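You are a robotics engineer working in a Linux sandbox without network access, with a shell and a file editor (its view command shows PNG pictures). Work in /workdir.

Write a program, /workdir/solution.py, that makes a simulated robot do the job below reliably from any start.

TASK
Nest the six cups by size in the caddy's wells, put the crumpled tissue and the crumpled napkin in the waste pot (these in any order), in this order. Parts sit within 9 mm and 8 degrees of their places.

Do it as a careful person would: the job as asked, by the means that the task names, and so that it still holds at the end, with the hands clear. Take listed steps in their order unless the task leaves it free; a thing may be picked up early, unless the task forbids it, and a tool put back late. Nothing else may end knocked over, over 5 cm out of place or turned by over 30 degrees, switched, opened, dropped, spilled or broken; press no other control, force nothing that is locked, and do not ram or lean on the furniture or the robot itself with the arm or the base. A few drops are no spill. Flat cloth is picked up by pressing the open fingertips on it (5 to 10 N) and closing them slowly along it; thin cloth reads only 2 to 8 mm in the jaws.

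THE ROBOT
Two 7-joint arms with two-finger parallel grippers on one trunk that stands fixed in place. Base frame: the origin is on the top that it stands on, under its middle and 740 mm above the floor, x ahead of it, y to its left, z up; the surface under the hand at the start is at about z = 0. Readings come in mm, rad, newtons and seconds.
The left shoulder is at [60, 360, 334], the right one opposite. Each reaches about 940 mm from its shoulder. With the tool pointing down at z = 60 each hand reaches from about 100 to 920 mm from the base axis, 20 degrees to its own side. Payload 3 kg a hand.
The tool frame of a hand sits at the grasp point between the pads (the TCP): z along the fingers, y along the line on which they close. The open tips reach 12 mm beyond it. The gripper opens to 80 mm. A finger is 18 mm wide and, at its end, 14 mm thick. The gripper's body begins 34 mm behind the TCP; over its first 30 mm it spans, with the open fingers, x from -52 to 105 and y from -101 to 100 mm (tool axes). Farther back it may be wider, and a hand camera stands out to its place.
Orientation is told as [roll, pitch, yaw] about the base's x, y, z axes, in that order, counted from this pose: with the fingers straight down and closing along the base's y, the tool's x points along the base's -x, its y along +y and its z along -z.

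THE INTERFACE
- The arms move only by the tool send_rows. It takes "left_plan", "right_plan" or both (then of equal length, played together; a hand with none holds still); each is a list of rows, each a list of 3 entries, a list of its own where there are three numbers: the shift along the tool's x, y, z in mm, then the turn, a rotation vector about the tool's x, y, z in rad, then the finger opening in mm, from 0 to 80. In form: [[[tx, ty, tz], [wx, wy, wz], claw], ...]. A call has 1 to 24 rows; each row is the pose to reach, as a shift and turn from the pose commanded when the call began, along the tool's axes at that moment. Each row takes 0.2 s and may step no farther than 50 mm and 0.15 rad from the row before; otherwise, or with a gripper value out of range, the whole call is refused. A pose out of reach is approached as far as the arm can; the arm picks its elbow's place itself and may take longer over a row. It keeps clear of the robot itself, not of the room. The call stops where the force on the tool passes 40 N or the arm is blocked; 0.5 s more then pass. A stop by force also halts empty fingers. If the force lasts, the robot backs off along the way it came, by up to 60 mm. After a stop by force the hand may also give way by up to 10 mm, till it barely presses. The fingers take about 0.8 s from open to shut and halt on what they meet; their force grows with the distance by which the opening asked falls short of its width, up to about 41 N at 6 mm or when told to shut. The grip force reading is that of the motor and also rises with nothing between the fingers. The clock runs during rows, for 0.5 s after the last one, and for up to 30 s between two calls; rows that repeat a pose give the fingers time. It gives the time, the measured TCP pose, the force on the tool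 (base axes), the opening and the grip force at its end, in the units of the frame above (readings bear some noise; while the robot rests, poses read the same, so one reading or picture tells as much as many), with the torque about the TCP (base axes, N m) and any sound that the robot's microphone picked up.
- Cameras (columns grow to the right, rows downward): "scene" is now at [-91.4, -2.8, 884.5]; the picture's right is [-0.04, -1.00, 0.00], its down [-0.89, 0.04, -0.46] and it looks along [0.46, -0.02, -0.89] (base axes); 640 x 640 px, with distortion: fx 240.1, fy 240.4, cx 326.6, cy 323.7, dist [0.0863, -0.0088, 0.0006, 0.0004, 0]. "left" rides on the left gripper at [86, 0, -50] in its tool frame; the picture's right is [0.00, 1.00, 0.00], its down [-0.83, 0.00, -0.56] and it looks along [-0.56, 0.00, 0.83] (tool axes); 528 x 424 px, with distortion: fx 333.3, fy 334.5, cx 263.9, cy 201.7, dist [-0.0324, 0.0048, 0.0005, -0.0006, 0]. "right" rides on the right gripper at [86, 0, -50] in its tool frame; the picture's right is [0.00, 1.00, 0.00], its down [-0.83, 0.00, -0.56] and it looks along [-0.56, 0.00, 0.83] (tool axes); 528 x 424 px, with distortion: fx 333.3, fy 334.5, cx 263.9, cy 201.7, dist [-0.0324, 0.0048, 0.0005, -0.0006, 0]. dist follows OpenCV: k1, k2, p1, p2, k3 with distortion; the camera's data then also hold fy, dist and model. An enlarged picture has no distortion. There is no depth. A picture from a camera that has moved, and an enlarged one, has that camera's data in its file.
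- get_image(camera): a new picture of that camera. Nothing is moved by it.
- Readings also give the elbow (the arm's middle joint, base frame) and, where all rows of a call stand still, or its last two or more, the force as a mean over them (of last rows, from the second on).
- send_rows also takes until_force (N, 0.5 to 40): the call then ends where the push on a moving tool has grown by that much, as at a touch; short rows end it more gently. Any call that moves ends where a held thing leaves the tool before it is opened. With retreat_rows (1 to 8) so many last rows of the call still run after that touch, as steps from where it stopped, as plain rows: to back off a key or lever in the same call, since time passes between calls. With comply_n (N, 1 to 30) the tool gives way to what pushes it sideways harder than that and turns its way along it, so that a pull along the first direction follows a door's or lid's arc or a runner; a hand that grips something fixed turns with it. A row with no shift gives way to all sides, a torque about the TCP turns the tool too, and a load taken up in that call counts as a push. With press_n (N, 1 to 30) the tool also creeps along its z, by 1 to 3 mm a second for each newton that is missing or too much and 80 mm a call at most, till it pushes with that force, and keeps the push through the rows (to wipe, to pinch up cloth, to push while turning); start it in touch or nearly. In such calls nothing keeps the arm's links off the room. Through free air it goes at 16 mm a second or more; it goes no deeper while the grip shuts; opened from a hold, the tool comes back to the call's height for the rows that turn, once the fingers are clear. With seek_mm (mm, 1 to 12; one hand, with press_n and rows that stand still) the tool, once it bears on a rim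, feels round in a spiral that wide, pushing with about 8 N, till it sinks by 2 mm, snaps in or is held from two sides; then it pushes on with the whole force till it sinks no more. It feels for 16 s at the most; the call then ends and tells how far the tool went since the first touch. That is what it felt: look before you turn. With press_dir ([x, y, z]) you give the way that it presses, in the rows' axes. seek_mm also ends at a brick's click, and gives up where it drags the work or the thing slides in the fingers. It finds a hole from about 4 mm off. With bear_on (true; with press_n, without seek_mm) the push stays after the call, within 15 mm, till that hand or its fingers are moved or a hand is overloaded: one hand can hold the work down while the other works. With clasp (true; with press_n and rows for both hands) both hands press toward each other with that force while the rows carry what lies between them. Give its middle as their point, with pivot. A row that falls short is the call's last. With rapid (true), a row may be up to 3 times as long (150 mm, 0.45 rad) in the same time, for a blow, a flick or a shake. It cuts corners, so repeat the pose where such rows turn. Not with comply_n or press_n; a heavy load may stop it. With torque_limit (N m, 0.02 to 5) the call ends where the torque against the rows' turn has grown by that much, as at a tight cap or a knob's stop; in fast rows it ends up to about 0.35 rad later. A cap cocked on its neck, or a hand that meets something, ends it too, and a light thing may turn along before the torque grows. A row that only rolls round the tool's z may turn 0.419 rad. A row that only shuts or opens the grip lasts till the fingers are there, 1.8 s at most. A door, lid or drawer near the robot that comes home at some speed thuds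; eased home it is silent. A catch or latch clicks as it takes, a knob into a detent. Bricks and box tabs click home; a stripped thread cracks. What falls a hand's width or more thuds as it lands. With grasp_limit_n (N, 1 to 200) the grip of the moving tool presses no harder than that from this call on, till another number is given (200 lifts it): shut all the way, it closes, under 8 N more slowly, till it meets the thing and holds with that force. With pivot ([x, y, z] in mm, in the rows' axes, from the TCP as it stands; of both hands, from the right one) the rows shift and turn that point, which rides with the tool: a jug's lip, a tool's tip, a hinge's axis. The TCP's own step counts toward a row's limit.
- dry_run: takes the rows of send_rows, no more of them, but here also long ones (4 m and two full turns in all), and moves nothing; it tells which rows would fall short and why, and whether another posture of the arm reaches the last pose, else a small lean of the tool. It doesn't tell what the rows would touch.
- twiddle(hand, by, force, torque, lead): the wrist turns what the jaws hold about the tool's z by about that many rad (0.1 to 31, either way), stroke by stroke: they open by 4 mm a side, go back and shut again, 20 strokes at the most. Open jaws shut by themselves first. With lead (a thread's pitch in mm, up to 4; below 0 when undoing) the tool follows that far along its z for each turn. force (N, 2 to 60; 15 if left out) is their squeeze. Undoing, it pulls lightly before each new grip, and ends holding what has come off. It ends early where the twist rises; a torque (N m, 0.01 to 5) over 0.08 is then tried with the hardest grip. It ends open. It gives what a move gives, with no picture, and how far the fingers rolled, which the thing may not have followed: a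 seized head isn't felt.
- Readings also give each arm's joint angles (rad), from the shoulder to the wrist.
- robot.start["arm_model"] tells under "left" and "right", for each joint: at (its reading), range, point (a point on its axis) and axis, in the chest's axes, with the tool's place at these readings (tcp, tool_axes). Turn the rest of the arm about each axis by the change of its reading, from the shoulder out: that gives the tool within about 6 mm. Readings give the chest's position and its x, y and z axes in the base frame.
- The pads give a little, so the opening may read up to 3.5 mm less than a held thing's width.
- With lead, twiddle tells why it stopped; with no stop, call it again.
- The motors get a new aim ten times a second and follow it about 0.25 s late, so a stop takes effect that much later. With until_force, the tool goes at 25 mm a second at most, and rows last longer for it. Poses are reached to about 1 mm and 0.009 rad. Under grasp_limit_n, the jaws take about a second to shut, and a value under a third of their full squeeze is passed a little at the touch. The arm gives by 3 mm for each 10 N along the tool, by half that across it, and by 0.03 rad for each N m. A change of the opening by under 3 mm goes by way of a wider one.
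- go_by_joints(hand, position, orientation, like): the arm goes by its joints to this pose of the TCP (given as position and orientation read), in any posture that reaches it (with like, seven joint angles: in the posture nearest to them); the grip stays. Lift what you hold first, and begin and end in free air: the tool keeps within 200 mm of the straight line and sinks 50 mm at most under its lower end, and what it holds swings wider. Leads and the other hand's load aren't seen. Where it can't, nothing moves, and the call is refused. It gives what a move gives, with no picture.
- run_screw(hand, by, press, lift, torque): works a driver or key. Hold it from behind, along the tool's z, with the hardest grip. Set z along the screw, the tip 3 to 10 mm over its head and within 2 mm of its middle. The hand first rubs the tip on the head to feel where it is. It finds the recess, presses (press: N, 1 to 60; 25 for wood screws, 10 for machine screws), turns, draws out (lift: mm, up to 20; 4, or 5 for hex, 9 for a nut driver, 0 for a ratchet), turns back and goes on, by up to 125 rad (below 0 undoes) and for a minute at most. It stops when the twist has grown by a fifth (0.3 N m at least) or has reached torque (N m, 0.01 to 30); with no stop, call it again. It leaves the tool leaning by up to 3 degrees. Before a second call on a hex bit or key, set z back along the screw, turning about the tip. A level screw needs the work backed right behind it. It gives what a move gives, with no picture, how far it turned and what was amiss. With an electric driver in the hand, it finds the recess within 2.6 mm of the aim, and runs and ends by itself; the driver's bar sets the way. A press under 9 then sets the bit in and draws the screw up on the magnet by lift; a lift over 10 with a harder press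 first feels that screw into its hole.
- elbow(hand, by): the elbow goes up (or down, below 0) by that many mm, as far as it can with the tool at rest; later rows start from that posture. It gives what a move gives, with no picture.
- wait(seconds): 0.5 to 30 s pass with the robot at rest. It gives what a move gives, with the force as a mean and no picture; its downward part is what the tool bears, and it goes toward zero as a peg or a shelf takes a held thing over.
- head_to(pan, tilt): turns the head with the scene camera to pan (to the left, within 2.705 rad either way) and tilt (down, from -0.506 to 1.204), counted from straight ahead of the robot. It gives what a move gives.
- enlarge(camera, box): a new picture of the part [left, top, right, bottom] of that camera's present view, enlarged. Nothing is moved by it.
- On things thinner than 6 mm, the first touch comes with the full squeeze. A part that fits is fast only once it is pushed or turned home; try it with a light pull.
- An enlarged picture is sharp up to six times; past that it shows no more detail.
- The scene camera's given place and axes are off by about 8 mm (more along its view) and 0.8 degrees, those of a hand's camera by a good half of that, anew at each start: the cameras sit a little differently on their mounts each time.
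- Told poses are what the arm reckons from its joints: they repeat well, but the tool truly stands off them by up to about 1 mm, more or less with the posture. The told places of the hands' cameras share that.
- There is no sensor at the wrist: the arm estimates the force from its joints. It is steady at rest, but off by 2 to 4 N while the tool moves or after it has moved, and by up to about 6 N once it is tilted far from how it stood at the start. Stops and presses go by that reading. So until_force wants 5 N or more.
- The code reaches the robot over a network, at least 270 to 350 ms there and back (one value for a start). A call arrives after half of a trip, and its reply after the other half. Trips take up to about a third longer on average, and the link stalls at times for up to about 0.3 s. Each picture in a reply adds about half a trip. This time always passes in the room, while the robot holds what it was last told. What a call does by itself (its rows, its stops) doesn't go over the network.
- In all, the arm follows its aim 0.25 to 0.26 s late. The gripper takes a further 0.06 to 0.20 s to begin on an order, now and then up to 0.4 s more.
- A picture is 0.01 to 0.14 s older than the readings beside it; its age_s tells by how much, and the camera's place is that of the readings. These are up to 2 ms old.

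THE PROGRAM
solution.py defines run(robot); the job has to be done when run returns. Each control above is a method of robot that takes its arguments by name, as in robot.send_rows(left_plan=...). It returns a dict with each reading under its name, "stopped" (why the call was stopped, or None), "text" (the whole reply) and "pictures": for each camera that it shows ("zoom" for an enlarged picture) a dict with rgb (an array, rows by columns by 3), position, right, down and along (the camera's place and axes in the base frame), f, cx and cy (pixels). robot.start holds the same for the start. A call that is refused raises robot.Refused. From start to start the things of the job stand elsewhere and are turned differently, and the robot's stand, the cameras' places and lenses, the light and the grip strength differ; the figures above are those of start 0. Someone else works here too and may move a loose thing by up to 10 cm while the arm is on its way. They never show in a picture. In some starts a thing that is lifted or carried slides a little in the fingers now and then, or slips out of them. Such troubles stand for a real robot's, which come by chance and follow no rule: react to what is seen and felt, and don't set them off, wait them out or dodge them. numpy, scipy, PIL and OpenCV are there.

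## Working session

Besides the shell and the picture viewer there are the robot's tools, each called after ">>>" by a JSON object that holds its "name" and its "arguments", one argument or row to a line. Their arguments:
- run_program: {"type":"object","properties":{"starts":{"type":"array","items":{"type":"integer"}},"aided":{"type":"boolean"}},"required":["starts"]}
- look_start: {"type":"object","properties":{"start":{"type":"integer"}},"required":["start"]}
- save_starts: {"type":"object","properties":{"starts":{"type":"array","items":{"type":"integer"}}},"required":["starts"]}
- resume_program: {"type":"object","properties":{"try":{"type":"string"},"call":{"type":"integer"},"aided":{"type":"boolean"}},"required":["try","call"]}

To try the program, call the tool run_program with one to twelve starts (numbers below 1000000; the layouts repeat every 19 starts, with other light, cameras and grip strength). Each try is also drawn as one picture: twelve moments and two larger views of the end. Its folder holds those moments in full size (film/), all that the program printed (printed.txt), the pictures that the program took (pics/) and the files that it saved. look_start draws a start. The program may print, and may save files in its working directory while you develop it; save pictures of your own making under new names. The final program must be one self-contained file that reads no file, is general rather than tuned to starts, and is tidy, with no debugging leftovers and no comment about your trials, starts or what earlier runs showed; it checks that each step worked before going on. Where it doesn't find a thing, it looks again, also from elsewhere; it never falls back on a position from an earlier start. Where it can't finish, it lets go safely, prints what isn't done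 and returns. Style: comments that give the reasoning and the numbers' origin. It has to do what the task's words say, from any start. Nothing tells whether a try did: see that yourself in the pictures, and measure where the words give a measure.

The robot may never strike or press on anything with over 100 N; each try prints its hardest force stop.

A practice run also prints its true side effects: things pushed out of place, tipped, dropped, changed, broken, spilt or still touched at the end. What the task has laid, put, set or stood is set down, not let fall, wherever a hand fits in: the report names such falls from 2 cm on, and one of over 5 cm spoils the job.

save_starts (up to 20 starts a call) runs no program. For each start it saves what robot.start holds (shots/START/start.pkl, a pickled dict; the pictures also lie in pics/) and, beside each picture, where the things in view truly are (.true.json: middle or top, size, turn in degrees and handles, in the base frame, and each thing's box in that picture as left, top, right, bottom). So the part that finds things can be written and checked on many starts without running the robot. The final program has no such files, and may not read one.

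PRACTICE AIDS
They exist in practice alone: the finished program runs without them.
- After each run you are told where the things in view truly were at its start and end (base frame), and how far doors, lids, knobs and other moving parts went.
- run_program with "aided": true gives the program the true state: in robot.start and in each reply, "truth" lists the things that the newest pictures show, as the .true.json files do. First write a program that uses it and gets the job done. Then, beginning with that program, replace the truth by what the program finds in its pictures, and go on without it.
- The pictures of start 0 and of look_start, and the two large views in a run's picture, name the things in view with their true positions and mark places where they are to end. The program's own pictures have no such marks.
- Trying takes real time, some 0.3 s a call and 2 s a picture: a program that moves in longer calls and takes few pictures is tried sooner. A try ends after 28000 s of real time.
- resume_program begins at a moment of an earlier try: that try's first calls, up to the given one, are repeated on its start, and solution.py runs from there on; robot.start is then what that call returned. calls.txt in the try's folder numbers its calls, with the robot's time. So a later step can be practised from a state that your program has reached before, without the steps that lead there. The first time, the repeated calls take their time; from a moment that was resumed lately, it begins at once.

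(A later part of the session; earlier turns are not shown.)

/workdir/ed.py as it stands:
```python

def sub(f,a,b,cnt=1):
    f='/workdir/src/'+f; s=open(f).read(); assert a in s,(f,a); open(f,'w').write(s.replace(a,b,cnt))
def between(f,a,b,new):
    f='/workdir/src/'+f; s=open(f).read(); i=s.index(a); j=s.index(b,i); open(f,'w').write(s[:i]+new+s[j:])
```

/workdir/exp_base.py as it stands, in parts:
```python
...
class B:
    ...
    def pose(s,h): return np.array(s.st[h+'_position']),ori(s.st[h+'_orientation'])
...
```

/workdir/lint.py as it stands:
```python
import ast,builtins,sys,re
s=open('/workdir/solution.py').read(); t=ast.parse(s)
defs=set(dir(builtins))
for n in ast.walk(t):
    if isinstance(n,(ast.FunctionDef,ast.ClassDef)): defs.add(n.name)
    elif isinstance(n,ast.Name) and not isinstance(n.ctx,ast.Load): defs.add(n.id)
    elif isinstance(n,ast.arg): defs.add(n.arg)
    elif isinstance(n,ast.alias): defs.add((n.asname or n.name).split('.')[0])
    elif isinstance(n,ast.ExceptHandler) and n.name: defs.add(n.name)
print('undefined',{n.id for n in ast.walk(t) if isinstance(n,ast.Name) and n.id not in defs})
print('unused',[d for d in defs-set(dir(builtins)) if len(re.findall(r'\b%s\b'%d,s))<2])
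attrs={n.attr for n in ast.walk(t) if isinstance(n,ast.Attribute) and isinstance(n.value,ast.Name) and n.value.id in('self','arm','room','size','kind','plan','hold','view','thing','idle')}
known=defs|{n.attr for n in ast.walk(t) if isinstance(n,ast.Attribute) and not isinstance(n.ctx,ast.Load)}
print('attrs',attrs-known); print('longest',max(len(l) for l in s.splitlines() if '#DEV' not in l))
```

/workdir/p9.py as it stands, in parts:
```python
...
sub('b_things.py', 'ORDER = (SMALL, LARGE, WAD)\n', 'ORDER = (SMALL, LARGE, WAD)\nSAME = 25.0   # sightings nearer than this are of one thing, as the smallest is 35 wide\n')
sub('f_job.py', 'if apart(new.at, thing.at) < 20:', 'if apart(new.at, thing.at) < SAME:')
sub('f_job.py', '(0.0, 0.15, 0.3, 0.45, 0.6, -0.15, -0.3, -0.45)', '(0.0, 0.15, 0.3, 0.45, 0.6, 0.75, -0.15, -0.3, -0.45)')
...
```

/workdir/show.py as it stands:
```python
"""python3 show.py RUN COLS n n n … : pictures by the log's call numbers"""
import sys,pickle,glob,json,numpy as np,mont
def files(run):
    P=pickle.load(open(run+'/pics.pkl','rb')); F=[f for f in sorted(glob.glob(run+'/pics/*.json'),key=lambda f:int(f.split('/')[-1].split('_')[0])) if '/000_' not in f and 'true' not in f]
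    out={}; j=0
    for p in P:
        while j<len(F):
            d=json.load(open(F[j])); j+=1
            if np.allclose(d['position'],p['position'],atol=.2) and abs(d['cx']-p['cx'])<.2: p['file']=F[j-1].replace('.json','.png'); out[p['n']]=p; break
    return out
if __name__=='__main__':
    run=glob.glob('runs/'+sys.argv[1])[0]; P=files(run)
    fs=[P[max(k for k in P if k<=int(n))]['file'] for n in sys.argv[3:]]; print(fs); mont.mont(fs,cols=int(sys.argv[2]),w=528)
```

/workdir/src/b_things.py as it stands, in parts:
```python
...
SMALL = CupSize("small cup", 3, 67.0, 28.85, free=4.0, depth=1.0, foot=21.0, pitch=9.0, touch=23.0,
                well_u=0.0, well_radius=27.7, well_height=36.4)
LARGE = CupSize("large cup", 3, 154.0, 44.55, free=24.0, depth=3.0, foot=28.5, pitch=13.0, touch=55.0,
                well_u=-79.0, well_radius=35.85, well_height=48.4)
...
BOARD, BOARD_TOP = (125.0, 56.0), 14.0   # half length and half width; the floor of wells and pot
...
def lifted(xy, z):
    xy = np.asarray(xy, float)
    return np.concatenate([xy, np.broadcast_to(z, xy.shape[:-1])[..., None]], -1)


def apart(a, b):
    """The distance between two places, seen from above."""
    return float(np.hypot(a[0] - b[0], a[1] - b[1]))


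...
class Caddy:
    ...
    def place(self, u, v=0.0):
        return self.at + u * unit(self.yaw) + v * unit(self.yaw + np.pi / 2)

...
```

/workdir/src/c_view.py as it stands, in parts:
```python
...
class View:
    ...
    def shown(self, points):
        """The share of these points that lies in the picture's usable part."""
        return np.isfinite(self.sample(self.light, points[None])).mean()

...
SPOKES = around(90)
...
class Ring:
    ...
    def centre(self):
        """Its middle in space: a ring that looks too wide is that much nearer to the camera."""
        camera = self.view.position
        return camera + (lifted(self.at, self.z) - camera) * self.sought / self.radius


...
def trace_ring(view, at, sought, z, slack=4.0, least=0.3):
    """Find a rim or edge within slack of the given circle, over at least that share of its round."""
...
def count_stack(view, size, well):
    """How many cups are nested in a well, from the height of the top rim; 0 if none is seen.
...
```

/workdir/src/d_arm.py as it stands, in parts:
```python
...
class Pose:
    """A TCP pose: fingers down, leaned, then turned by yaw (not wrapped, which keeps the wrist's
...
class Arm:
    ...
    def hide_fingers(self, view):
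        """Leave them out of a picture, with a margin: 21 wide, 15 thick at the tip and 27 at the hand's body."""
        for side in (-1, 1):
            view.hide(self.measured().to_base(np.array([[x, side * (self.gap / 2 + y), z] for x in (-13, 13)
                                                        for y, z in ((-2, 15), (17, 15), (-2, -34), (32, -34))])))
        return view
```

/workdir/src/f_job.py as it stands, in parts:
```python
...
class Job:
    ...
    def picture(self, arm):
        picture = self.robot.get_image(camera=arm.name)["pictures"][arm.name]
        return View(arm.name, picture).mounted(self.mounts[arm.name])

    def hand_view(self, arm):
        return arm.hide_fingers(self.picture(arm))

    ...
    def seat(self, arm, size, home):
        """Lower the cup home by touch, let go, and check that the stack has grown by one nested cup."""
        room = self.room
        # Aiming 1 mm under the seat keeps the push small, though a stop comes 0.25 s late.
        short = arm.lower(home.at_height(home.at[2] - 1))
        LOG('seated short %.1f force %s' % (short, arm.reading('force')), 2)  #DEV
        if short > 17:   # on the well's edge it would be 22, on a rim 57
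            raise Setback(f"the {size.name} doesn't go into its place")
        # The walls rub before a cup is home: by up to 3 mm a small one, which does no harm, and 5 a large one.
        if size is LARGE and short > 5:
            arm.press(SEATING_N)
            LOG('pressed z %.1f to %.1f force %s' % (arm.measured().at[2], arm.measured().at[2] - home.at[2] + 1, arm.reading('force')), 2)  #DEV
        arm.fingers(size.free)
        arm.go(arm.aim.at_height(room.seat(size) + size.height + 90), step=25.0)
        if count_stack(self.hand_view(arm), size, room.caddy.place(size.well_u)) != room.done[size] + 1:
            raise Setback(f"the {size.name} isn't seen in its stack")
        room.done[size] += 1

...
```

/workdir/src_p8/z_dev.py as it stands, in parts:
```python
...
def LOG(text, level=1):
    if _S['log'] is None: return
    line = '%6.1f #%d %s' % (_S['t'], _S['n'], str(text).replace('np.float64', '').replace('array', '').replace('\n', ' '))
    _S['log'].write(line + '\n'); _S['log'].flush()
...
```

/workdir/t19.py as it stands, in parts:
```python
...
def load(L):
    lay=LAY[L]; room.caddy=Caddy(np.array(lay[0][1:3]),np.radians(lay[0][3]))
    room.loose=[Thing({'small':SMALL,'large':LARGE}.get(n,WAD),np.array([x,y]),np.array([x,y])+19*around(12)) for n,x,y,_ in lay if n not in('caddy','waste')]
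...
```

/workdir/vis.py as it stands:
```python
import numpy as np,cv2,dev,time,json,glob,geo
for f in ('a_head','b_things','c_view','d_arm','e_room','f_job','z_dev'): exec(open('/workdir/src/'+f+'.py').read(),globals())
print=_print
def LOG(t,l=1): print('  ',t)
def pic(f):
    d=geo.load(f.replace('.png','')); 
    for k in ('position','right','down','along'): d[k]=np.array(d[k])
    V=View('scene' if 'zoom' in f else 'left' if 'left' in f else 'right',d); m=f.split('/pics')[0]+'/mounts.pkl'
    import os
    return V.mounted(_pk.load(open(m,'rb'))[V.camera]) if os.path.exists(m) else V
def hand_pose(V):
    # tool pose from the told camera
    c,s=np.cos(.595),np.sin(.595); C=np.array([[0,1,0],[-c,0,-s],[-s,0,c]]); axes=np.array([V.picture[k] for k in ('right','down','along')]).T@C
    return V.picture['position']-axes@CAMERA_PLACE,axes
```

```bash
cd /workdir && cat > t37.py <<'EOF'
from vis import *
import vis; vis.LOG=lambda t,l=1: None
import show,sys,glob,multiprocessing as mp
def one(run):
    out=[]
    try: P=show.files(run)
    except Exception as e: return out
    for n,p in P.items():
        if p['tags'][2:3]==['seat'] or 'seat' in p['tags'][:4]:
            V=pic(p['file']); at,axes=hand_pose(V)
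            size=LARGE if at[2]>240 else SMALL
            k=round((at[2]-90-size.height-BOARD_TOP)/size.pitch)
            if not 0<=k<3: continue
            tops=BOARD_TOP+size.height+size.pitch*np.arange(3)
            rings=[trace_ring(V,at[:2],size.radius,t,8.0,0.2) for t in tops]
            out.append((run,n,size.name,k,[r and (round(r.share,2),round(apart(r.centre,at),1),round(r.centre[2]-tops[k],1)) for r in rings],p['file']))
    return out
if __name__=='__main__':
    runs=sorted(glob.glob('runs/036_*')+glob.glob('runs/046_*')+glob.glob('runs/053_*'))
    with mp.Pool(8) as pool: R=sum(pool.map(one,runs),[])
    import pickle; pickle.dump(R,open('t37.pkl','wb'))
    print(len(R))
    R.sort(key=lambda r:(r[4][r[3]] or (0,))[0])
    for r in R[:15]: print(str(r[:5]).replace('np.float64',''))
    bad=[(x[0],r[0],r[1],r[2],r[3],x) for r in R for x in r[4] if x and x[1]<9 and not -4<x[2]<9]
    bad.sort(reverse=True)
    print('wrong heights:')
    for b in bad[:12]: print(str(b).replace('np.float64',''))
EOF
nproc; time python3 t37.py
```

```text
2
216
('runs/046_start211', 130, 'small cup', 2, [((0.5), 4.1, (-7.8)), ((0.81), 0.3, (-0.4)), ((0.79), 1.1, (2.1))])
('runs/053_start216', 254, 'large cup', 2, [((0.32), 10.3, (-29.8)), ((0.5), 3.7, (-5.8)), ((0.81), 0.8, (3.7))])
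('runs/036_start205', 249, 'large cup', 2, [((0.37), 6.1, (-24.9)), ((0.78), 3.2, (-4.5)), ((0.83), 1.3, (0.0))])
('runs/046_start208', 177, 'large cup', 1, [((0.54), 3.8, (-5.7)), ((0.84), 2.0, (3.0)), ((0.49), 4.2, (6.3))])
('runs/046_start223', 280, 'large cup', 2, [((0.31), 6.3, (-22.9)), ((0.58), 3.5, (-4.5)), ((0.84), 0.8, (2.7))])
('runs/036_start205', 93, 'small cup', 1, [((0.89), 1.6, (1.8)), ((0.86), 1.6, (3.6)), ((0.9), 2.1, (4.3))])
('runs/046_start221', 67, 'small cup', 0, [((0.86), 2.0, (2.4)), ((0.88), 2.4, (3.0)), ((0.24), 9.2, (18.0))])
('runs/053_start240', 208, 'small cup', 2, [((0.41), 12.5, (-23.8)), ((0.56), 3.9, (-0.2)), ((0.86), 0.3, (6.0))])
('runs/046_start210', 279, 'large cup', 2, [((0.36), 6.7, (-20.2)), ((0.39), 2.5, (-5.1)), ((0.87), 1.5, (2.5))])
('runs/053_start240', 263, 'large cup', 1, [((0.71), 4.8, (-4.8)), ((0.88), 1.0, (2.6)), ((0.61), 2.5, (5.3))])
('runs/036_start113', 203, 'large cup', 2, [((0.56), 3.5, (-31.0)), ((0.72), 3.5, (-5.2)), ((0.89), 1.6, (0.8))])
('runs/036_start201', 226, 'large cup', 2, [((0.31), 6.2, (-21.1)), ((0.64), 3.7, (-5.0)), ((0.89), 3.0, (3.4))])
('runs/053_start278', 223, 'large cup', 1, [((0.53), 4.1, (-4.5)), ((0.89), 1.0, (1.8)), ((0.87), 0.4, (5.0))])
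('runs/036_start203', 188, 'large cup', 1, [((0.64), 3.4, (-4.6)), ((0.9), 3.1, (1.8)), ((0.77), 4.3, (5.1))])
('runs/046_start212', 207, 'large cup', 2, [((0.31), 7.4, (-21.7)), ((0.64), 4.6, (-4.3)), ((0.9), 0.6, (1.9))])
wrong heights:
((0.78), 'runs/036_start205', 249, 'large cup', 2, ((0.78), 3.2, (-4.5)))
((0.72), 'runs/046_start213', 123, 'small cup', 2, ((0.72), 2.3, (-6.0)))
((0.72), 'runs/036_start113', 203, 'large cup', 2, ((0.72), 3.5, (-5.2)))
((0.71), 'runs/053_start240', 263, 'large cup', 1, ((0.71), 4.8, (-4.8)))
((0.71), 'runs/046_start211', 217, 'large cup', 2, ((0.71), 3.0, (-5.8)))
((0.71), 'runs/036_start205', 219, 'large cup', 1, ((0.71), 2.8, (-4.5)))
((0.69), 'runs/036_start110', 207, 'large cup', 2, ((0.69), 4.1, (-4.3)))
((0.68), 'runs/046_start221', 232, 'large cup', 1, ((0.68), 2.7, (-4.5)))
((0.68), 'runs/036_start113', 122, 'small cup', 2, ((0.68), 2.2, (-6.4)))
((0.66), 'runs/046_start208', 122, 'small cup', 2, ((0.66), 2.6, (-5.0)))
((0.66), 'runs/036_start203', 131, 'small cup', 2, ((0.66), 2.0, (-25.7)))
((0.64), 'runs/053_start236', 189, 'large cup', 1, ((0.64), 1.0, (-4.8)))
real	0m19.148s
user	0m36.426s
sys	0m0.382s
```

```bash
cd /workdir && cat > t38.py <<'EOF'
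from vis import *
import pickle
R=pickle.load(open('t37.pkl','rb'))
for r in R:
    if '219' in r[0]: print(str(r[:5]).replace('np.float64',''))
V=pic('runs/053_start219/pics/262_left.png')
for well in ([364.1,39.0],[361.2,40.2]):
  for t in BOARD_TOP+LARGE.height+LARGE.pitch*np.arange(3):
    r=trace_ring(V,np.array(well),LARGE.radius,t,8.0,0.2); print(well,t,r and (r.share,r.radius,r.centre))
EOF
python3 t38.py
```

```text
('runs/053_start219', 79, 'small cup', 0, [((1.0), 2.4, (1.2)), ((0.99), 2.7, (1.7)), ((0.39), 4.0, (16.9))])
('runs/053_start219', 107, 'small cup', 1, [((0.99), 2.0, (1.9)), ((1.0), 2.2, (2.4)), ((0.99), 2.4, (3.0))])
('runs/053_start219', 137, 'small cup', 2, [((0.61), 2.4, (-5.5)), ((0.99), 0.8, (0.3)), ((0.94), 1.0, (1.3))])
('runs/053_start219', 166, 'large cup', 0, [((1.0), 0.4, (1.6)), None, None])
('runs/053_start219', 192, 'large cup', 1, [((0.42), 3.3, (-5.6)), ((1.0), 2.4, (1.6)), ((0.49), 7.3, (10.1))])
('runs/053_start219', 221, 'large cup', 2, [((0.24), 6.9, (-22.9)), ((0.46), 3.6, (-4.5)), ((0.92), 1.3, (4.5))])
[364.1, 39.0] 168.0 (np.float64(0.28888888888888886), np.float64(44.55), array([369.1  ,  34.375, 168.   ]))
[364.1, 39.0] 181.0 (np.float64(0.4777777777777778), np.float64(46.8), array([362.92910297,  34.4587078 , 189.52137092]))
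[364.1, 39.0] 194.0 (np.float64(0.8666666666666667), np.float64(45.8), array([362.58417964,  40.08313652, 198.48265598]))
[361.2, 40.2] 168.0 (np.float64(0.2777777777777778), np.float64(45.3), array([357.03394606,  35.37907487, 171.14974363]))
[361.2, 40.2] 181.0 (np.float64(0.3888888888888889), np.float64(46.8), array([361.12044913,  35.72000588, 189.52137092]))
[361.2, 40.2] 194.0 (np.float64(0.9111111111111111), np.float64(45.8), array([362.55986195,  40.15608958, 198.48265598]))
```

```bash
cd /workdir && cat > t38.py <<'EOF'
from vis import *
import show
P=show.files('runs/053_start219'); p=P[221]; print(p['file'])
V=pic(p['file']); at,axes=hand_pose(V); pose=Pose(at,0,np.zeros(3)); pose.__dict__['axes']=axes
class A: gap=24.0; measured=lambda s: pose
Arm.hide_fingers(A(),V)
for well in ([364.1,39.0],[364.5,39.4],[361.2,40.2]):
  for t in BOARD_TOP+LARGE.height+LARGE.pitch*np.arange(3):
    r=trace_ring(V,np.array(well),LARGE.radius,t,8.0,0.2); print(well,t,r and (r.share,r.radius,r.centre), V.shown(lifted(np.array(well)+LARGE.radius*SPOKES,t)))
im=V.picture['rgb'].copy(); im[V.blind>0]//=2
cv2.imwrite('m.png',cv2.resize(im[...,::-1],None,fx=1.5,fy=1.5))
EOF
python3 t38.py
```

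```text
runs/053_start219/pics/262_left.png
[364.1, 39.0] 168.0 (np.float64(0.28888888888888886), np.float64(44.55), array([369.1  ,  34.375, 168.   ])) 1.0
[364.1, 39.0] 181.0 (np.float64(0.32222222222222224), np.float64(46.05), array([362.70204697,  36.08440137, 186.77343698])) 0.9666666666666667
[364.1, 39.0] 194.0 (np.float64(0.7555555555555555), np.float64(45.55), array([362.46501848,  39.84681388, 197.60580714])) 0.8666666666666667
[364.5, 39.4] 168.0 (np.float64(0.28888888888888886), np.float64(45.05), array([369.41698493,  34.19929103, 170.11148186])) 1.0
[364.5, 39.4] 181.0 (np.float64(0.4444444444444444), np.float64(46.8), array([360.93006451,  35.91039049, 189.52137092])) 0.9555555555555556
[364.5, 39.4] 194.0 (np.float64(0.8444444444444444), np.float64(45.55), array([362.48946963,  40.11577656, 197.60580714])) 0.8777777777777778
[361.2, 40.2] 168.0 (np.float64(0.23333333333333334), np.float64(44.55), array([356.2,  34.2, 168. ])) 1.0
[361.2, 40.2] 181.0 (np.float64(0.32222222222222224), np.float64(46.05), array([362.55693296,  36.15695838, 186.77343698])) 0.9777777777777777
[361.2, 40.2] 194.0 (np.float64(0.8), np.float64(45.8), array([362.55986195,  40.15608958, 198.48265598])) 0.8666666666666667
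```

View /workdir/m.png

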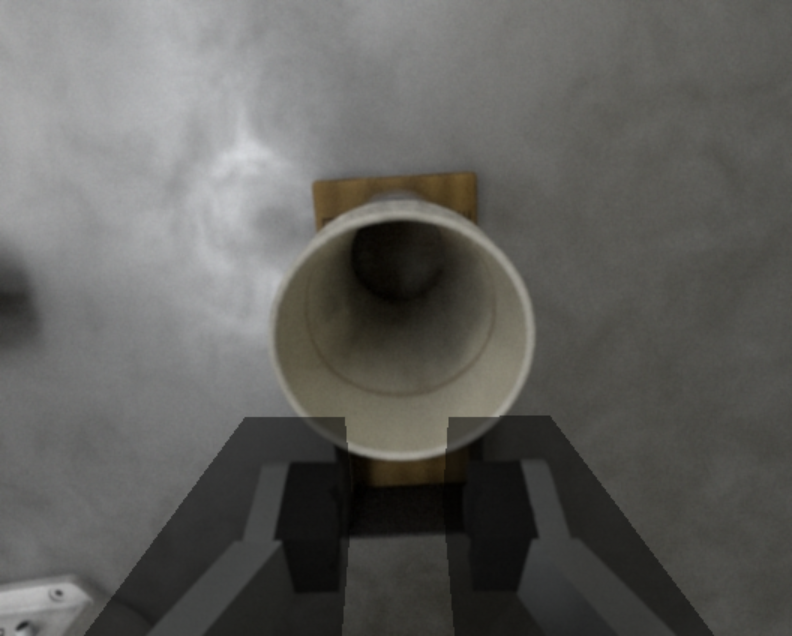

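```bash
cd /workdir && python3 - <<'EOF'
from ed import *
sub('f_job.py','if count_stack(self.hand_view(arm), size, room.caddy.place(size.well_u))','if count_stack(self.picture(arm), size, room.caddy.place(size.well_u))')
EOF
python3 build.py && python3 lint.py; python3 -c "print([(s,s%19) for s in (297,316,335,300,295,290,299,301,292,293,298,302)])"
```

```text
1526 lines
undefined set()
unused ['__getattr__']
attrs set()
longest 257
[(297, 12), (316, 12), (335, 12), (300, 15), (295, 10), (290, 5), (299, 14), (301, 16), (292, 7), (293, 8), (298, 13), (302, 17)]
```

>>> {"name": "run_program", "arguments": {
  "starts": [297,316,335,300,295,290,299,301,292,293,298,302]
}}

```text
start 297: the program ran to its end; ended at 689 s after 393 calls; force stops 0; side effects: none; picture: runs/054_start297/film.png
truly, at the start (base frame, mm): cup caddy middle [260.0, -37.0, 35.0], turned 42.0 degrees; small used cup middle [182.0, -237.0, 34.0], turned 68.0 degrees; small used cup middle [600.0, 14.0, 34.0], turned 149.0 degrees; small used cup middle [478.0, 11.0, 34.0], turned -113.0 degrees; large used cup middle [195.0, 250.0, 78.0], turned 151.0 degrees; large used cup middle [346.0, 179.0, 78.0], turned -163.0 degrees; large used cup middle [364.0, -316.0, 78.0], turned 149.0 degrees; crumpled tissue middle [232.0, -329.0, 14.0], turned -153.0 degrees; waste pot top [319.0, 18.0, 14.0], turned 42.0 degrees; crumpled napkin middle [426.0, 335.0, 12.0], turned -103.0 degrees
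truly, at the end (base frame, mm): cup caddy middle [259.0, -37.0, 35.0], turned 42.0 degrees; small used cup middle [260.0, -35.0, 69.0], turned 56.0 degrees; small used cup middle [260.0, -35.0, 60.0], turned 147.0 degrees; small used cup middle [260.0, -35.0, 48.0], turned -115.0 degrees; large used cup middle [200.0, -90.0, 119.0], turned -175.0 degrees; large used cup middle [200.0, -90.0, 92.0], turned 129.0 degrees; large used cup middle [200.0, -90.0, 106.0], turned -174.0 degrees; crumpled tissue middle [303.0, 2.0, 35.0], turned 177.0 degrees; waste pot top [319.0, 18.0, 14.0], turned 42.0 degrees; crumpled napkin middle [327.0, 25.0, 26.0], turned -137.0 degrees
Setback: the right arm stopped short (out of reach).
Setback: the large cup is no longer where it was.
The job is done.

start 316: the program ran to its end; ended at 711 s after 429 calls; force stops 0; side effects: none; picture: runs/054_start316/film.png
truly, at the start (base frame, mm): cup caddy middle [260.0, -37.0, 35.0], turned 42.0 degrees; small used cup middle [182.0, -237.0, 34.0], turned 68.0 degrees; small used cup middle [600.0, 14.0, 34.0], turned 149.0 degrees; small used cup middle [478.0, 11.0, 34.0], turned -113.0 degrees; large used cup middle [195.0, 250.0, 78.0], turned 151.0 degrees; large used cup middle [346.0, 179.0, 78.0], turned -163.0 degrees; large used cup middle [364.0, -316.0, 78.0], turned 149.0 degrees; crumpled tissue middle [232.0, -329.0, 14.0], turned -153.0 degrees; waste pot top [319.0, 18.0, 14.0], turned 42.0 degrees; crumpled napkin middle [426.0, 335.0, 12.0], turned -103.0 degrees
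truly, at the end (base frame, mm): cup caddy middle [259.0, -37.0, 35.0], turned 42.0 degrees; small used cup middle [260.0, -38.0, 69.0], turned 54.0 degrees; small used cup middle [260.0, -38.0, 59.0], turned 145.0 degrees; small used cup middle [260.0, -38.0, 48.0], turned -116.0 degrees; large used cup middle [201.0, -90.0, 121.0], turned -178.0 degrees; large used cup middle [201.0, -90.0, 92.0], turned 138.0 degrees; large used cup middle [201.0, -90.0, 105.0], turned -168.0 degrees; crumpled tissue middle [304.0, 1.0, 35.0], turned 178.0 degrees; waste pot top [319.0, 18.0, 14.0], turned 42.0 degrees; crumpled napkin middle [327.0, 24.0, 26.0], turned -136.0 degrees
Setback: the fingers don't get down into the small cup.
The job is done.

start 335: the program ran to its end; ended at 690 s after 438 calls; force stops 0; side effects: none; picture: runs/054_start335/film.png
truly, at the start (base frame, mm): cup caddy middle [260.0, -37.0, 35.0], turned 42.0 degrees; small used cup middle [182.0, -237.0, 34.0], turned 68.0 degrees; small used cup middle [600.0, 14.0, 34.0], turned 149.0 degrees; small used cup middle [478.0, 11.0, 34.0], turned -113.0 degrees; large used cup middle [195.0, 250.0, 78.0], turned 151.0 degrees; large used cup middle [346.0, 178.0, 78.0], turned -163.0 degrees; large used cup middle [363.0, -316.0, 78.0], turned 149.0 degrees; crumpled tissue middle [232.0, -329.0, 14.0], turned -153.0 degrees; waste pot top [319.0, 17.0, 14.0], turned 42.0 degrees; crumpled napkin middle [426.0, 335.0, 12.0], turned -103.0 degrees
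truly, at the end (base frame, mm): cup caddy middle [260.0, -37.0, 35.0], turned 43.0 degrees; small used cup middle [260.0, -37.0, 69.0], turned 43.0 degrees; small used cup middle [260.0, -37.0, 59.0], turned 153.0 degrees; small used cup middle [260.0, -37.0, 48.0], turned -111.0 degrees; large used cup middle [202.0, -91.0, 122.0], turned 165.0 degrees; large used cup middle [202.0, -91.0, 92.0], turned 153.0 degrees; large used cup middle [202.0, -91.0, 104.0], turned -171.0 degrees; crumpled tissue middle [302.0, 1.0, 35.0], turned -103.0 degrees; waste pot top [319.0, 18.0, 14.0], turned 43.0 degrees; crumpled napkin middle [327.0, 23.0, 26.0], turned -135.0 degrees
Setback: the fingers don't get down into the small cup.
The job is done.

start 300: the program ran to its end; ended at 658 s after 352 calls; force stops 0; side effects: none; picture: runs/054_start300/film.png
truly, at the start (base frame, mm): cup caddy middle [201.0, 43.0, 35.0], turned 22.0 degrees; small used cup middle [189.0, -162.0, 34.0], turned -175.0 degrees; small used cup middle [531.0, 61.0, 34.0], turned 26.0 degrees; small used cup middle [425.0, -2.0, 34.0], turned -105.0 degrees; large used cup middle [292.0, 288.0, 78.0], turned -108.0 degrees; large used cup middle [511.0, 219.0, 78.0], turned -83.0 degrees; large used cup middle [465.0, -253.0, 78.0], turned 67.0 degrees; crumpled tissue middle [193.0, -263.0, 14.0], turned 140.0 degrees; waste pot top [276.0, 73.0, 14.0], turned 22.0 degrees; crumpled napkin middle [322.0, 447.0, 12.0], turned -49.0 degrees
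truly, at the end (base frame, mm): cup caddy middle [201.0, 43.0, 35.0], turned 22.0 degrees; small used cup middle [199.0, 43.0, 69.0], turned 139.0 degrees; small used cup middle [199.0, 43.0, 60.0], turned 31.0 degrees; small used cup middle [199.0, 43.0, 48.0], turned -102.0 degrees; large used cup middle [127.0, 13.0, 119.0], turned -43.0 degrees; large used cup middle [127.0, 13.0, 92.0], turned -60.0 degrees; large used cup middle [127.0, 13.0, 105.0], turned 66.0 degrees; crumpled tissue middle [280.0, 76.0, 51.0], turned 121.0 degrees; waste pot top [276.0, 73.0, 14.0], turned 22.0 degrees; crumpled napkin middle [277.0, 74.0, 26.0], turned 165.0 degrees
Setback: the large cup doesn't go into its place.
The job is done.

start 295: the program ran to its end; ended at 579 s after 315 calls; force stops 0; side effects: none; picture: runs/054_start295/film.png
truly, at the start (base frame, mm): cup caddy middle [366.0, -40.0, 35.0], turned -87.0 degrees; small used cup middle [342.0, -314.0, 34.0], turned 10.0 degrees; small used cup middle [552.0, 0.0, 34.0], turned 81.0 degrees; small used cup middle [542.0, -96.0, 34.0], turned 168.0 degrees; large used cup middle [206.0, 187.0, 78.0], turned 51.0 degrees; large used cup middle [544.0, 175.0, 78.0], turned -158.0 degrees; large used cup middle [471.0, -281.0, 78.0], turned 58.0 degrees; crumpled tissue middle [210.0, -308.0, 14.0], turned -74.0 degrees; waste pot top [370.0, -121.0, 14.0], turned -87.0 degrees; crumpled napkin middle [405.0, 281.0, 12.0], turned -146.0 degrees
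truly, at the end (base frame, mm): cup caddy middle [366.0, -40.0, 35.0], turned -87.0 degrees; small used cup middle [366.0, -40.0, 66.0], turned 40.0 degrees; small used cup middle [366.0, -40.0, 57.0], turned 94.0 degrees; small used cup middle [366.0, -40.0, 48.0], turned 166.0 degrees; large used cup middle [362.0, 38.0, 121.0], turned 69.0 degrees; large used cup middle [362.0, 38.0, 107.0], turned -161.0 degrees; large used cup middle [362.0, 38.0, 92.0], turned 52.0 degrees; crumpled tissue middle [370.0, -102.0, 51.0], turned -28.0 degrees; waste pot top [370.0, -121.0, 14.0], turned -87.0 degrees; crumpled napkin middle [370.0, -123.0, 26.0], turned 108.0 degrees
Setback: the small cup is no longer where it was.
The job is done.

start 290: the program ran to its end; ended at 743 s after 438 calls; force stops 0; side effects: none; picture: runs/054_start290/film.png
truly, at the start (base frame, mm): cup caddy middle [186.0, -82.0, 35.0], turned -176.0 degrees; small used cup middle [110.0, -220.0, 34.0], turned 123.0 degrees; small used cup middle [388.0, -30.0, 34.0], turned -132.0 degrees; small used cup middle [459.0, -134.0, 34.0], turned 111.0 degrees; large used cup middle [294.0, 131.0, 78.0], turned -64.0 degrees; large used cup middle [484.0, 158.0, 78.0], turned 151.0 degrees; large used cup middle [354.0, -257.0, 78.0], turned 164.0 degrees; crumpled tissue middle [210.0, -266.0, 14.0], turned 164.0 degrees; waste pot top [105.0, -87.0, 14.0], turned -176.0 degrees; crumpled napkin middle [215.0, 268.0, 12.0], turned 54.0 degrees
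truly, at the end (base frame, mm): cup caddy middle [186.0, -82.0, 35.0], turned -176.0 degrees; small used cup middle [188.0, -82.0, 70.0], turned -11.0 degrees; small used cup middle [188.0, -82.0, 48.0], turned -130.0 degrees; small used cup middle [188.0, -82.0, 60.0], turned 111.0 degrees; large used cup middle [265.0, -77.0, 119.0], turned -63.0 degrees; large used cup middle [265.0, -77.0, 92.0], turned 155.0 degrees; large used cup middle [265.0, -77.0, 106.0], turned 171.0 degrees; crumpled tissue middle [108.0, -84.0, 28.0], turned -136.0 degrees; waste pot top [105.0, -87.0, 14.0], turned -176.0 degrees; crumpled napkin middle [127.0, -115.0, 30.0], turned -133.0 degrees
The job is done.

start 299: the program ran to its end; ended at 650 s after 349 calls; force stops 0; side effects: none; picture: runs/054_start299/film.png
truly, at the start (base frame, mm): cup caddy middle [231.0, -133.0, 35.0], turned -36.0 degrees; small used cup middle [224.0, -341.0, 34.0], turned 109.0 degrees; small used cup middle [469.0, -69.0, 34.0], turned -145.0 degrees; small used cup middle [569.0, -144.0, 34.0], turned 97.0 degrees; large used cup middle [329.0, 111.0, 78.0], turned -176.0 degrees; large used cup middle [570.0, 113.0, 78.0], turned -99.0 degrees; large used cup middle [443.0, -308.0, 78.0], turned 109.0 degrees; crumpled tissue middle [437.0, -421.0, 14.0], turned 63.0 degrees; waste pot top [296.0, -181.0, 14.0], turned -36.0 degrees; crumpled napkin middle [356.0, 299.0, 12.0], turned -36.0 degrees
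truly, at the end (base frame, mm): cup caddy middle [231.0, -133.0, 35.0], turned -36.0 degrees; small used cup middle [231.0, -133.0, 71.0], turned 20.0 degrees; large used cup middle [167.0, -88.0, 107.0], turned -179.0 degrees; large used cup middle [167.0, -88.0, 92.0], turned -102.0 degrees; large used cup middle [167.0, -88.0, 121.0], turned 109.0 degrees; crumpled tissue middle [278.0, -170.0, 42.0], turned -65.0 degrees; waste pot top [296.0, -181.0, 14.0], turned -36.0 degrees; crumpled napkin middle [301.0, -184.0, 26.0], turned 154.0 degrees
The job is done.

start 301: the program ran to its end; ended at 718 s after 388 calls; force stops 0; side effects: none; picture: runs/054_start301/film.png
truly, at the start (base frame, mm): cup caddy middle [329.0, -171.0, 35.0], turned 27.0 degrees; small used cup middle [223.0, -368.0, 34.0], turned -145.0 degrees; small used cup middle [549.0, -47.0, 34.0], turned -104.0 degrees; small used cup middle [555.0, -155.0, 34.0], turned 136.0 degrees; large used cup middle [316.0, 115.0, 78.0], turned 143.0 degrees; large used cup middle [463.0, 85.0, 78.0], turned -92.0 degrees; large used cup middle [464.0, -359.0, 78.0], turned 18.0 degrees; crumpled tissue middle [342.0, -318.0, 14.0], turned 76.0 degrees; waste pot top [402.0, -135.0, 14.0], turned 27.0 degrees; crumpled napkin middle [278.0, 326.0, 12.0], turned 128.0 degrees
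truly, at the end (base frame, mm): cup caddy middle [329.0, -171.0, 35.0], turned 27.0 degrees; small used cup middle [331.0, -171.0, 66.0], turned -152.0 degrees; small used cup middle [331.0, -171.0, 48.0], turned -98.0 degrees; small used cup middle [331.0, -171.0, 57.0], turned 136.0 degrees; large used cup middle [258.0, -207.0, 92.0], turned 143.0 degrees; large used cup middle [258.0, -207.0, 105.0], turned -91.0 degrees; large used cup middle [258.0, -207.0, 118.0], turned 18.0 degrees; crumpled tissue middle [388.0, -155.0, 29.0], turned 101.0 degrees; waste pot top [402.0, -135.0, 14.0], turned 27.0 degrees; crumpled napkin middle [414.0, -127.0, 26.0], turned 170.0 degrees
Setback: the large cup doesn't go into its place.
The job is done.

start 292: the program ran to its end; ended at 664 s after 348 calls; force stops 0; side effects: none; picture: runs/054_start292/film.png
truly, at the start (base frame, mm): cup caddy middle [283.0, 4.0, 35.0], turned -94.0 degrees; small used cup middle [164.0, -144.0, 34.0], turned -69.0 degrees; small used cup middle [427.0, -52.0, 34.0], turned -99.0 degrees; small used cup middle [531.0, -14.0, 34.0], turned -152.0 degrees; large used cup middle [198.0, 239.0, 78.0], turned -61.0 degrees; large used cup middle [631.0, 148.0, 78.0], turned -40.0 degrees; large used cup middle [434.0, -255.0, 78.0], turned -18.0 degrees; crumpled tissue middle [287.0, -258.0, 14.0], turned -148.0 degrees; waste pot top [277.0, -76.0, 14.0], turned -94.0 degrees; crumpled napkin middle [509.0, 236.0, 12.0], turned 122.0 degrees
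truly, at the end (base frame, mm): cup caddy middle [283.0, 4.0, 35.0], turned -94.0 degrees; small used cup middle [282.0, 6.0, 67.0], turned -165.0 degrees; small used cup middle [282.0, 6.0, 48.0], turned -94.0 degrees; small used cup middle [282.0, 6.0, 57.0], turned -148.0 degrees; large used cup middle [290.0, 83.0, 124.0], turned -58.0 degrees; large used cup middle [290.0, 83.0, 109.0], turned -6.0 degrees; large used cup middle [290.0, 83.0, 92.0], turned -15.0 degrees; crumpled tissue middle [278.0, -56.0, 47.0], turned -105.0 degrees; waste pot top [277.0, -76.0, 14.0], turned -94.0 degrees; crumpled napkin middle [276.0, -80.0, 26.0], turned 98.0 degrees
Setback: the small cup is no longer where it was.
The job is done.

start 293: the program ran to its end; ended at 623 s after 346 calls; force stops 0; side effects: none; picture: runs/054_start293/film.png
truly, at the start (base frame, mm): cup caddy middle [263.0, 58.0, 35.0], turned -88.0 degrees; small used cup middle [272.0, -240.0, 34.0], turned -179.0 degrees; small used cup middle [413.0, 139.0, 34.0], turned -71.0 degrees; small used cup middle [408.0, -85.0, 34.0], turned 35.0 degrees; large used cup middle [229.0, 326.0, 78.0], turned -122.0 degrees; large used cup middle [471.0, 273.0, 78.0], turned -89.0 degrees; large used cup middle [392.0, -212.0, 78.0], turned 92.0 degrees; crumpled tissue middle [258.0, -335.0, 14.0], turned 167.0 degrees; waste pot top [266.0, -23.0, 14.0], turned -88.0 degrees; crumpled napkin middle [360.0, 298.0, 12.0], turned 111.0 degrees
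truly, at the end (base frame, mm): cup caddy middle [263.0, 58.0, 35.0], turned -88.0 degrees; small used cup middle [264.0, 60.0, 68.0], turned 120.0 degrees; small used cup middle [264.0, 60.0, 48.0], turned -74.0 degrees; small used cup middle [264.0, 60.0, 57.0], turned 34.0 degrees; large used cup middle [260.0, 138.0, 125.0], turned -122.0 degrees; large used cup middle [260.0, 138.0, 109.0], turned -148.0 degrees; large used cup middle [260.0, 138.0, 92.0], turned 91.0 degrees; crumpled tissue middle [259.0, -7.0, 35.0], turned 44.0 degrees; waste pot top [266.0, -23.0, 14.0], turned -88.0 degrees; crumpled napkin middle [267.0, -36.0, 26.0], turned 10.0 degrees
Setback: the large cup is no longer where it was.
The job is done.

start 298: the program ran to its end; ended at 603 s after 317 calls; force stops 0; side effects: none; picture: runs/054_start298/film.png
truly, at the start (base frame, mm): cup caddy middle [269.0, 72.0, 35.0], turned -82.0 degrees; small used cup middle [296.0, -134.0, 34.0], turned -157.0 degrees; small used cup middle [582.0, 77.0, 34.0], turned -138.0 degrees; small used cup middle [467.0, -5.0, 34.0], turned -154.0 degrees; large used cup middle [217.0, 298.0, 78.0], turned -127.0 degrees; large used cup middle [517.0, 225.0, 78.0], turned 176.0 degrees; large used cup middle [506.0, -152.0, 78.0], turned -30.0 degrees; crumpled tissue middle [302.0, -294.0, 14.0], turned 112.0 degrees; waste pot top [280.0, -8.0, 14.0], turned -82.0 degrees; crumpled napkin middle [387.0, 411.0, 12.0], turned -141.0 degrees
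truly, at the end (base frame, mm): cup caddy middle [269.0, 72.0, 35.0], turned -82.0 degrees; small used cup middle [268.0, 72.0, 66.0], turned -155.0 degrees; small used cup middle [268.0, 72.0, 48.0], turned -137.0 degrees; large used cup middle [257.0, 150.0, 123.0], turned -142.0 degrees; large used cup middle [257.0, 150.0, 105.0], turned 118.0 degrees; large used cup middle [257.0, 150.0, 92.0], turned -26.0 degrees; crumpled tissue middle [275.0, 14.0, 35.0], turned -125.0 degrees; waste pot top [280.0, -8.0, 14.0], turned -82.0 degrees; crumpled napkin middle [283.0, -17.0, 26.0], turned 95.0 degrees
Setback: there is no room round the paper wad.
The job is done.

start 302: the program ran to its end; ended at 754 s after 420 calls; force stops 0; side effects: none; picture: runs/054_start302/film.png
truly, at the start (base frame, mm): cup caddy middle [250.0, -13.0, 35.0], turned -90.0 degrees; small used cup middle [264.0, -269.0, 34.0], turned -131.0 degrees; small used cup middle [389.0, 79.0, 34.0], turned 80.0 degrees; small used cup middle [426.0, -93.0, 34.0], turned -105.0 degrees; large used cup middle [143.0, 216.0, 78.0], turned -37.0 degrees; large used cup middle [280.0, 220.0, 78.0], turned -88.0 degrees; large used cup middle [390.0, -243.0, 78.0], turned 144.0 degrees; crumpled tissue middle [405.0, -361.0, 14.0], turned 156.0 degrees; waste pot top [250.0, -94.0, 14.0], turned -90.0 degrees; crumpled napkin middle [457.0, 345.0, 12.0], turned -39.0 degrees
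truly, at the end (base frame, mm): cup caddy middle [250.0, -13.0, 35.0], turned -90.0 degrees; small used cup middle [249.0, -12.0, 57.0], turned 151.0 degrees; small used cup middle [249.0, -12.0, 48.0], turned 79.0 degrees; small used cup middle [249.0, -12.0, 67.0], turned -103.0 degrees; large used cup middle [250.0, 67.0, 122.0], turned -33.0 degrees; large used cup middle [250.0, 67.0, 106.0], turned -94.0 degrees; large used cup middle [250.0, 67.0, 92.0], turned 143.0 degrees; crumpled tissue middle [247.0, -72.0, 33.0], turned -113.0 degrees; waste pot top [250.0, -94.0, 14.0], turned -90.0 degrees; crumpled napkin middle [249.0, -103.0, 26.0], turned -82.0 degrees
Setback: the small cup is no longer where it was.
Setback: the large cup doesn't go into its place.
The job is done.
```

```bash
cd /workdir; for s in 300 301 302; do echo "== $s"; grep -v "score\|contrast" runs/054_start$s/log.txt | grep -B14 -A8 "move setback: the large cup doesn" | cut -c1-200; done
```

```text
== 300
 259.3 #133 seen large cup [ 465.5 -252.3] err None
 269.6 #137 spread gap 51.2 bias -0.5
 271.8 #139 hold slid -4.5 gap 53.8
 278.7 #142 hold slid -1.0 gap 54.1
 278.7 #142 mouth (([127.4,  13.6]), ([-0.1,  0.6]), (0.0), (0.49))
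 281.5 #144 hold slid 2.0 gap 54.1
 281.5 #144 mouth None
 284.3 #147 plan right large cup at [ 466. -252.] cost 0.9 pick yaw 0.78 lean 0.30 room 254 place yaw 0.79 lean [0.  0.3] z 165 room 86 refusals 0 spot None
 286.6 #149 hold slid 0.0 gap 54.1
 286.6 #149 mouth (([127.8,  14. ]), ([0.2, 1. ]), (0.25), (0.48))
 289.4 #151 hold slid -1.0 gap 54.1
 289.4 #151 mouth (([127.5,  12.8]), ([-0.2, -1.1]), (0.25), (0.33))
 292.8 #153 short right goal [127.8  14.  160.1] now [128.   15.1 200.5]: stopped in row 2 (right hand): the force on the tool changed by as much as was asked; the commanded pose now lies on the row's
 292.8 #153 seated short 40.4 force [-0.2  0.2  0.2]
 292.8 #153 move setback: the large cup doesn't go into its place
 295.1 #155 plan right large cup at [ 466. -252.] cost 4.7 pick yaw 0.79 lean 0.30 room 253 place yaw 0.79 lean [0.  0.3] z 151 room 100 refusals 0 spot [440.   0.]
 304.8 #159 short right goal [440.   0. 150.] now [440.2  -0.5 153.8]: stopped in row 4 (right hand): the force on the tool changed by as much as was asked; the commanded pose now lies on the row's li
 306.4 #160 Setback: the large cup doesn't go into its place.
 324.0 #168 stack off [-1.2  0.1] rim over [22.6 13.6  4.6]
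 324.0 #168 recount small cup 3
 326.7 #171 recount large cup 0
 338.1 #177 survey caddy [201.  42.] 22 err None l[292 288] l[511 219] l[433  -8] p[322 446] p[ 191 -264]
 338.1 #178 plan left large cup at [511. 219.] cost 1.7 pick yaw -1.31 lean 0.30 room 93 place yaw -0.79 lean [0.  0.3] z 165 room 86 refusals 0 spot None
== 301
 310.2 #178 survey caddy [ 330. -171.] 27 err None l[315 115] l[462  85] l[ 463 -358] p[ 342 -316] p[277 324]
 316.1 #180 plan left large cup at [462.  85.] cost 0.5 pick yaw -2.88 lean 0.00 room 61 place yaw -2.88 lean [0. 0.] z 165 room 98 refusals 0 spot None
 324.7 #183 ring again ((0.8), (44.8)) of 1.00
 324.7 #183 seen large cup [463.   85.8] err None
 329.0 #186 ring again ((0.67), (45.8)) of 0.72
 329.0 #186 seen large cup [461.3  85.7] err None
 339.1 #190 spread gap 54.0 bias 0.0
 341.1 #192 hold slid -0.5 gap 54.0
 347.6 #195 hold slid 1.0 gap 54.0
 347.6 #195 mouth (([ 259.4, -206.8]), ([-0.2, -0.1]), (0.25), (0.66))
 350.4 #197 hold slid 0.0 gap 54.0
 350.4 #197 mouth (([ 258.3, -206.2]), ([-1.1,  0.6]), (0.5), (0.46))
 354.3 #199 short left goal [ 259.4 -206.8  164.2] now [ 260.1 -207.2  189.8]: stopped in row 3 (left hand): the force on the tool changed by as much as was asked; the commanded pose now lies on the r
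 354.3 #199 seated short 25.6 force [-1.   1.1  1.8]
 354.3 #199 move setback: the large cup doesn't go into its place
 356.5 #201 plan left large cup at [461.  86.] cost 4.4 pick yaw -2.88 lean -0.00 room 237 place yaw -2.88 lean [0. 0.] z 151 room 86 refusals 0 spot [520.   0.]
 367.4 #206 Setback: the large cup doesn't go into its place.
 388.3 #216 stack off [ 0. -0.] rim over [19.7 10.7  1.7]
 388.3 #216 recount small cup 3
 402.0 #222 recount large cup 0
 411.4 #227 survey caddy [ 330. -171.] 27 err None l[521  -2] l[315 115] l[ 463 -358] p[ 342 -316] p[276 324]
 417.9 #229 plan left large cup at [315. 115.] cost 1.4 pick yaw -0.52 lean 0.15 room 121 place yaw -0.52 lean [0.   0.15] z 165 room 92 refusals 0 spot None
 422.3 #231 ring again ((1.0), (44.8)) of 1.00
== 302
 300.9 #163 survey caddy [250. -13.] -91 err None l[143 217] l[281 220] l[439   1] p[456 346] p[ 401 -360]
 300.9 #164 plan right large cup at [439.   1.] cost 0.5 pick yaw 0.52 lean 0.00 room 112 place yaw 0.52 lean [0. 0.] z 165 room 50 refusals 0 spot None
 309.9 #166 ring again ((1.0), (44.8)) of 1.00
 309.9 #166 seen large cup [439.5   1.3] err None
 313.9 #169 ring again ((0.72), (45.0)) of 0.72
 313.9 #169 seen large cup [440.8   1.4] err None
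 323.8 #173 spread gap 54.3 bias -2.0
 325.9 #175 hold slid -0.5 gap 54.3
 331.1 #178 hold slid 0.0 gap 54.3
 331.1 #178 mouth (([249.9,  65.2]), ([-1.1, -0.5]), (-0.25), (0.6))
 333.8 #180 hold slid 0.5 gap 54.3
 333.8 #180 mouth (([251.7,  65.2]), ([1.9, 0. ]), (0.5), (0.49))
 337.3 #182 short right goal [249.9  65.2 163.9] now [250.2  65.4 190.2]: stopped in row 3 (right hand): the force on the tool changed by as much as was asked; the commanded pose now lies on the row's
 337.3 #182 seated short 26.3 force [ 0.7  0.7 -0.4]
 337.3 #182 move setback: the large cup doesn't go into its place
 339.5 #184 plan right large cup at [441.   1.] cost 4.3 pick yaw 0.52 lean -0.00 room 211 place yaw 0.52 lean [0. 0.] z 151 room 105 refusals 0 spot [520. -80.]
 350.0 #189 Setback: the large cup doesn't go into its place.
 365.5 #197 stack off [-1.9  1.6] rim over [21.3 12.3  3.3]
 365.5 #197 recount small cup 3
 379.2 #203 recount large cup 0
 387.7 #208 survey caddy [250. -13.] -91 err None l[143 217] l[281 220] l[518 -81] p[456 346] p[ 402 -361]
 387.7 #209 plan left large cup at [518. -81.] cost 0.9 pick yaw -1.57 lean 0.15 room 99 place yaw -1.57 lean [0.   0.15] z 165 room 73 refusals 0 spot None
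 396.7 #211 ring again ((0.83), (44.6)) of 1.00
```

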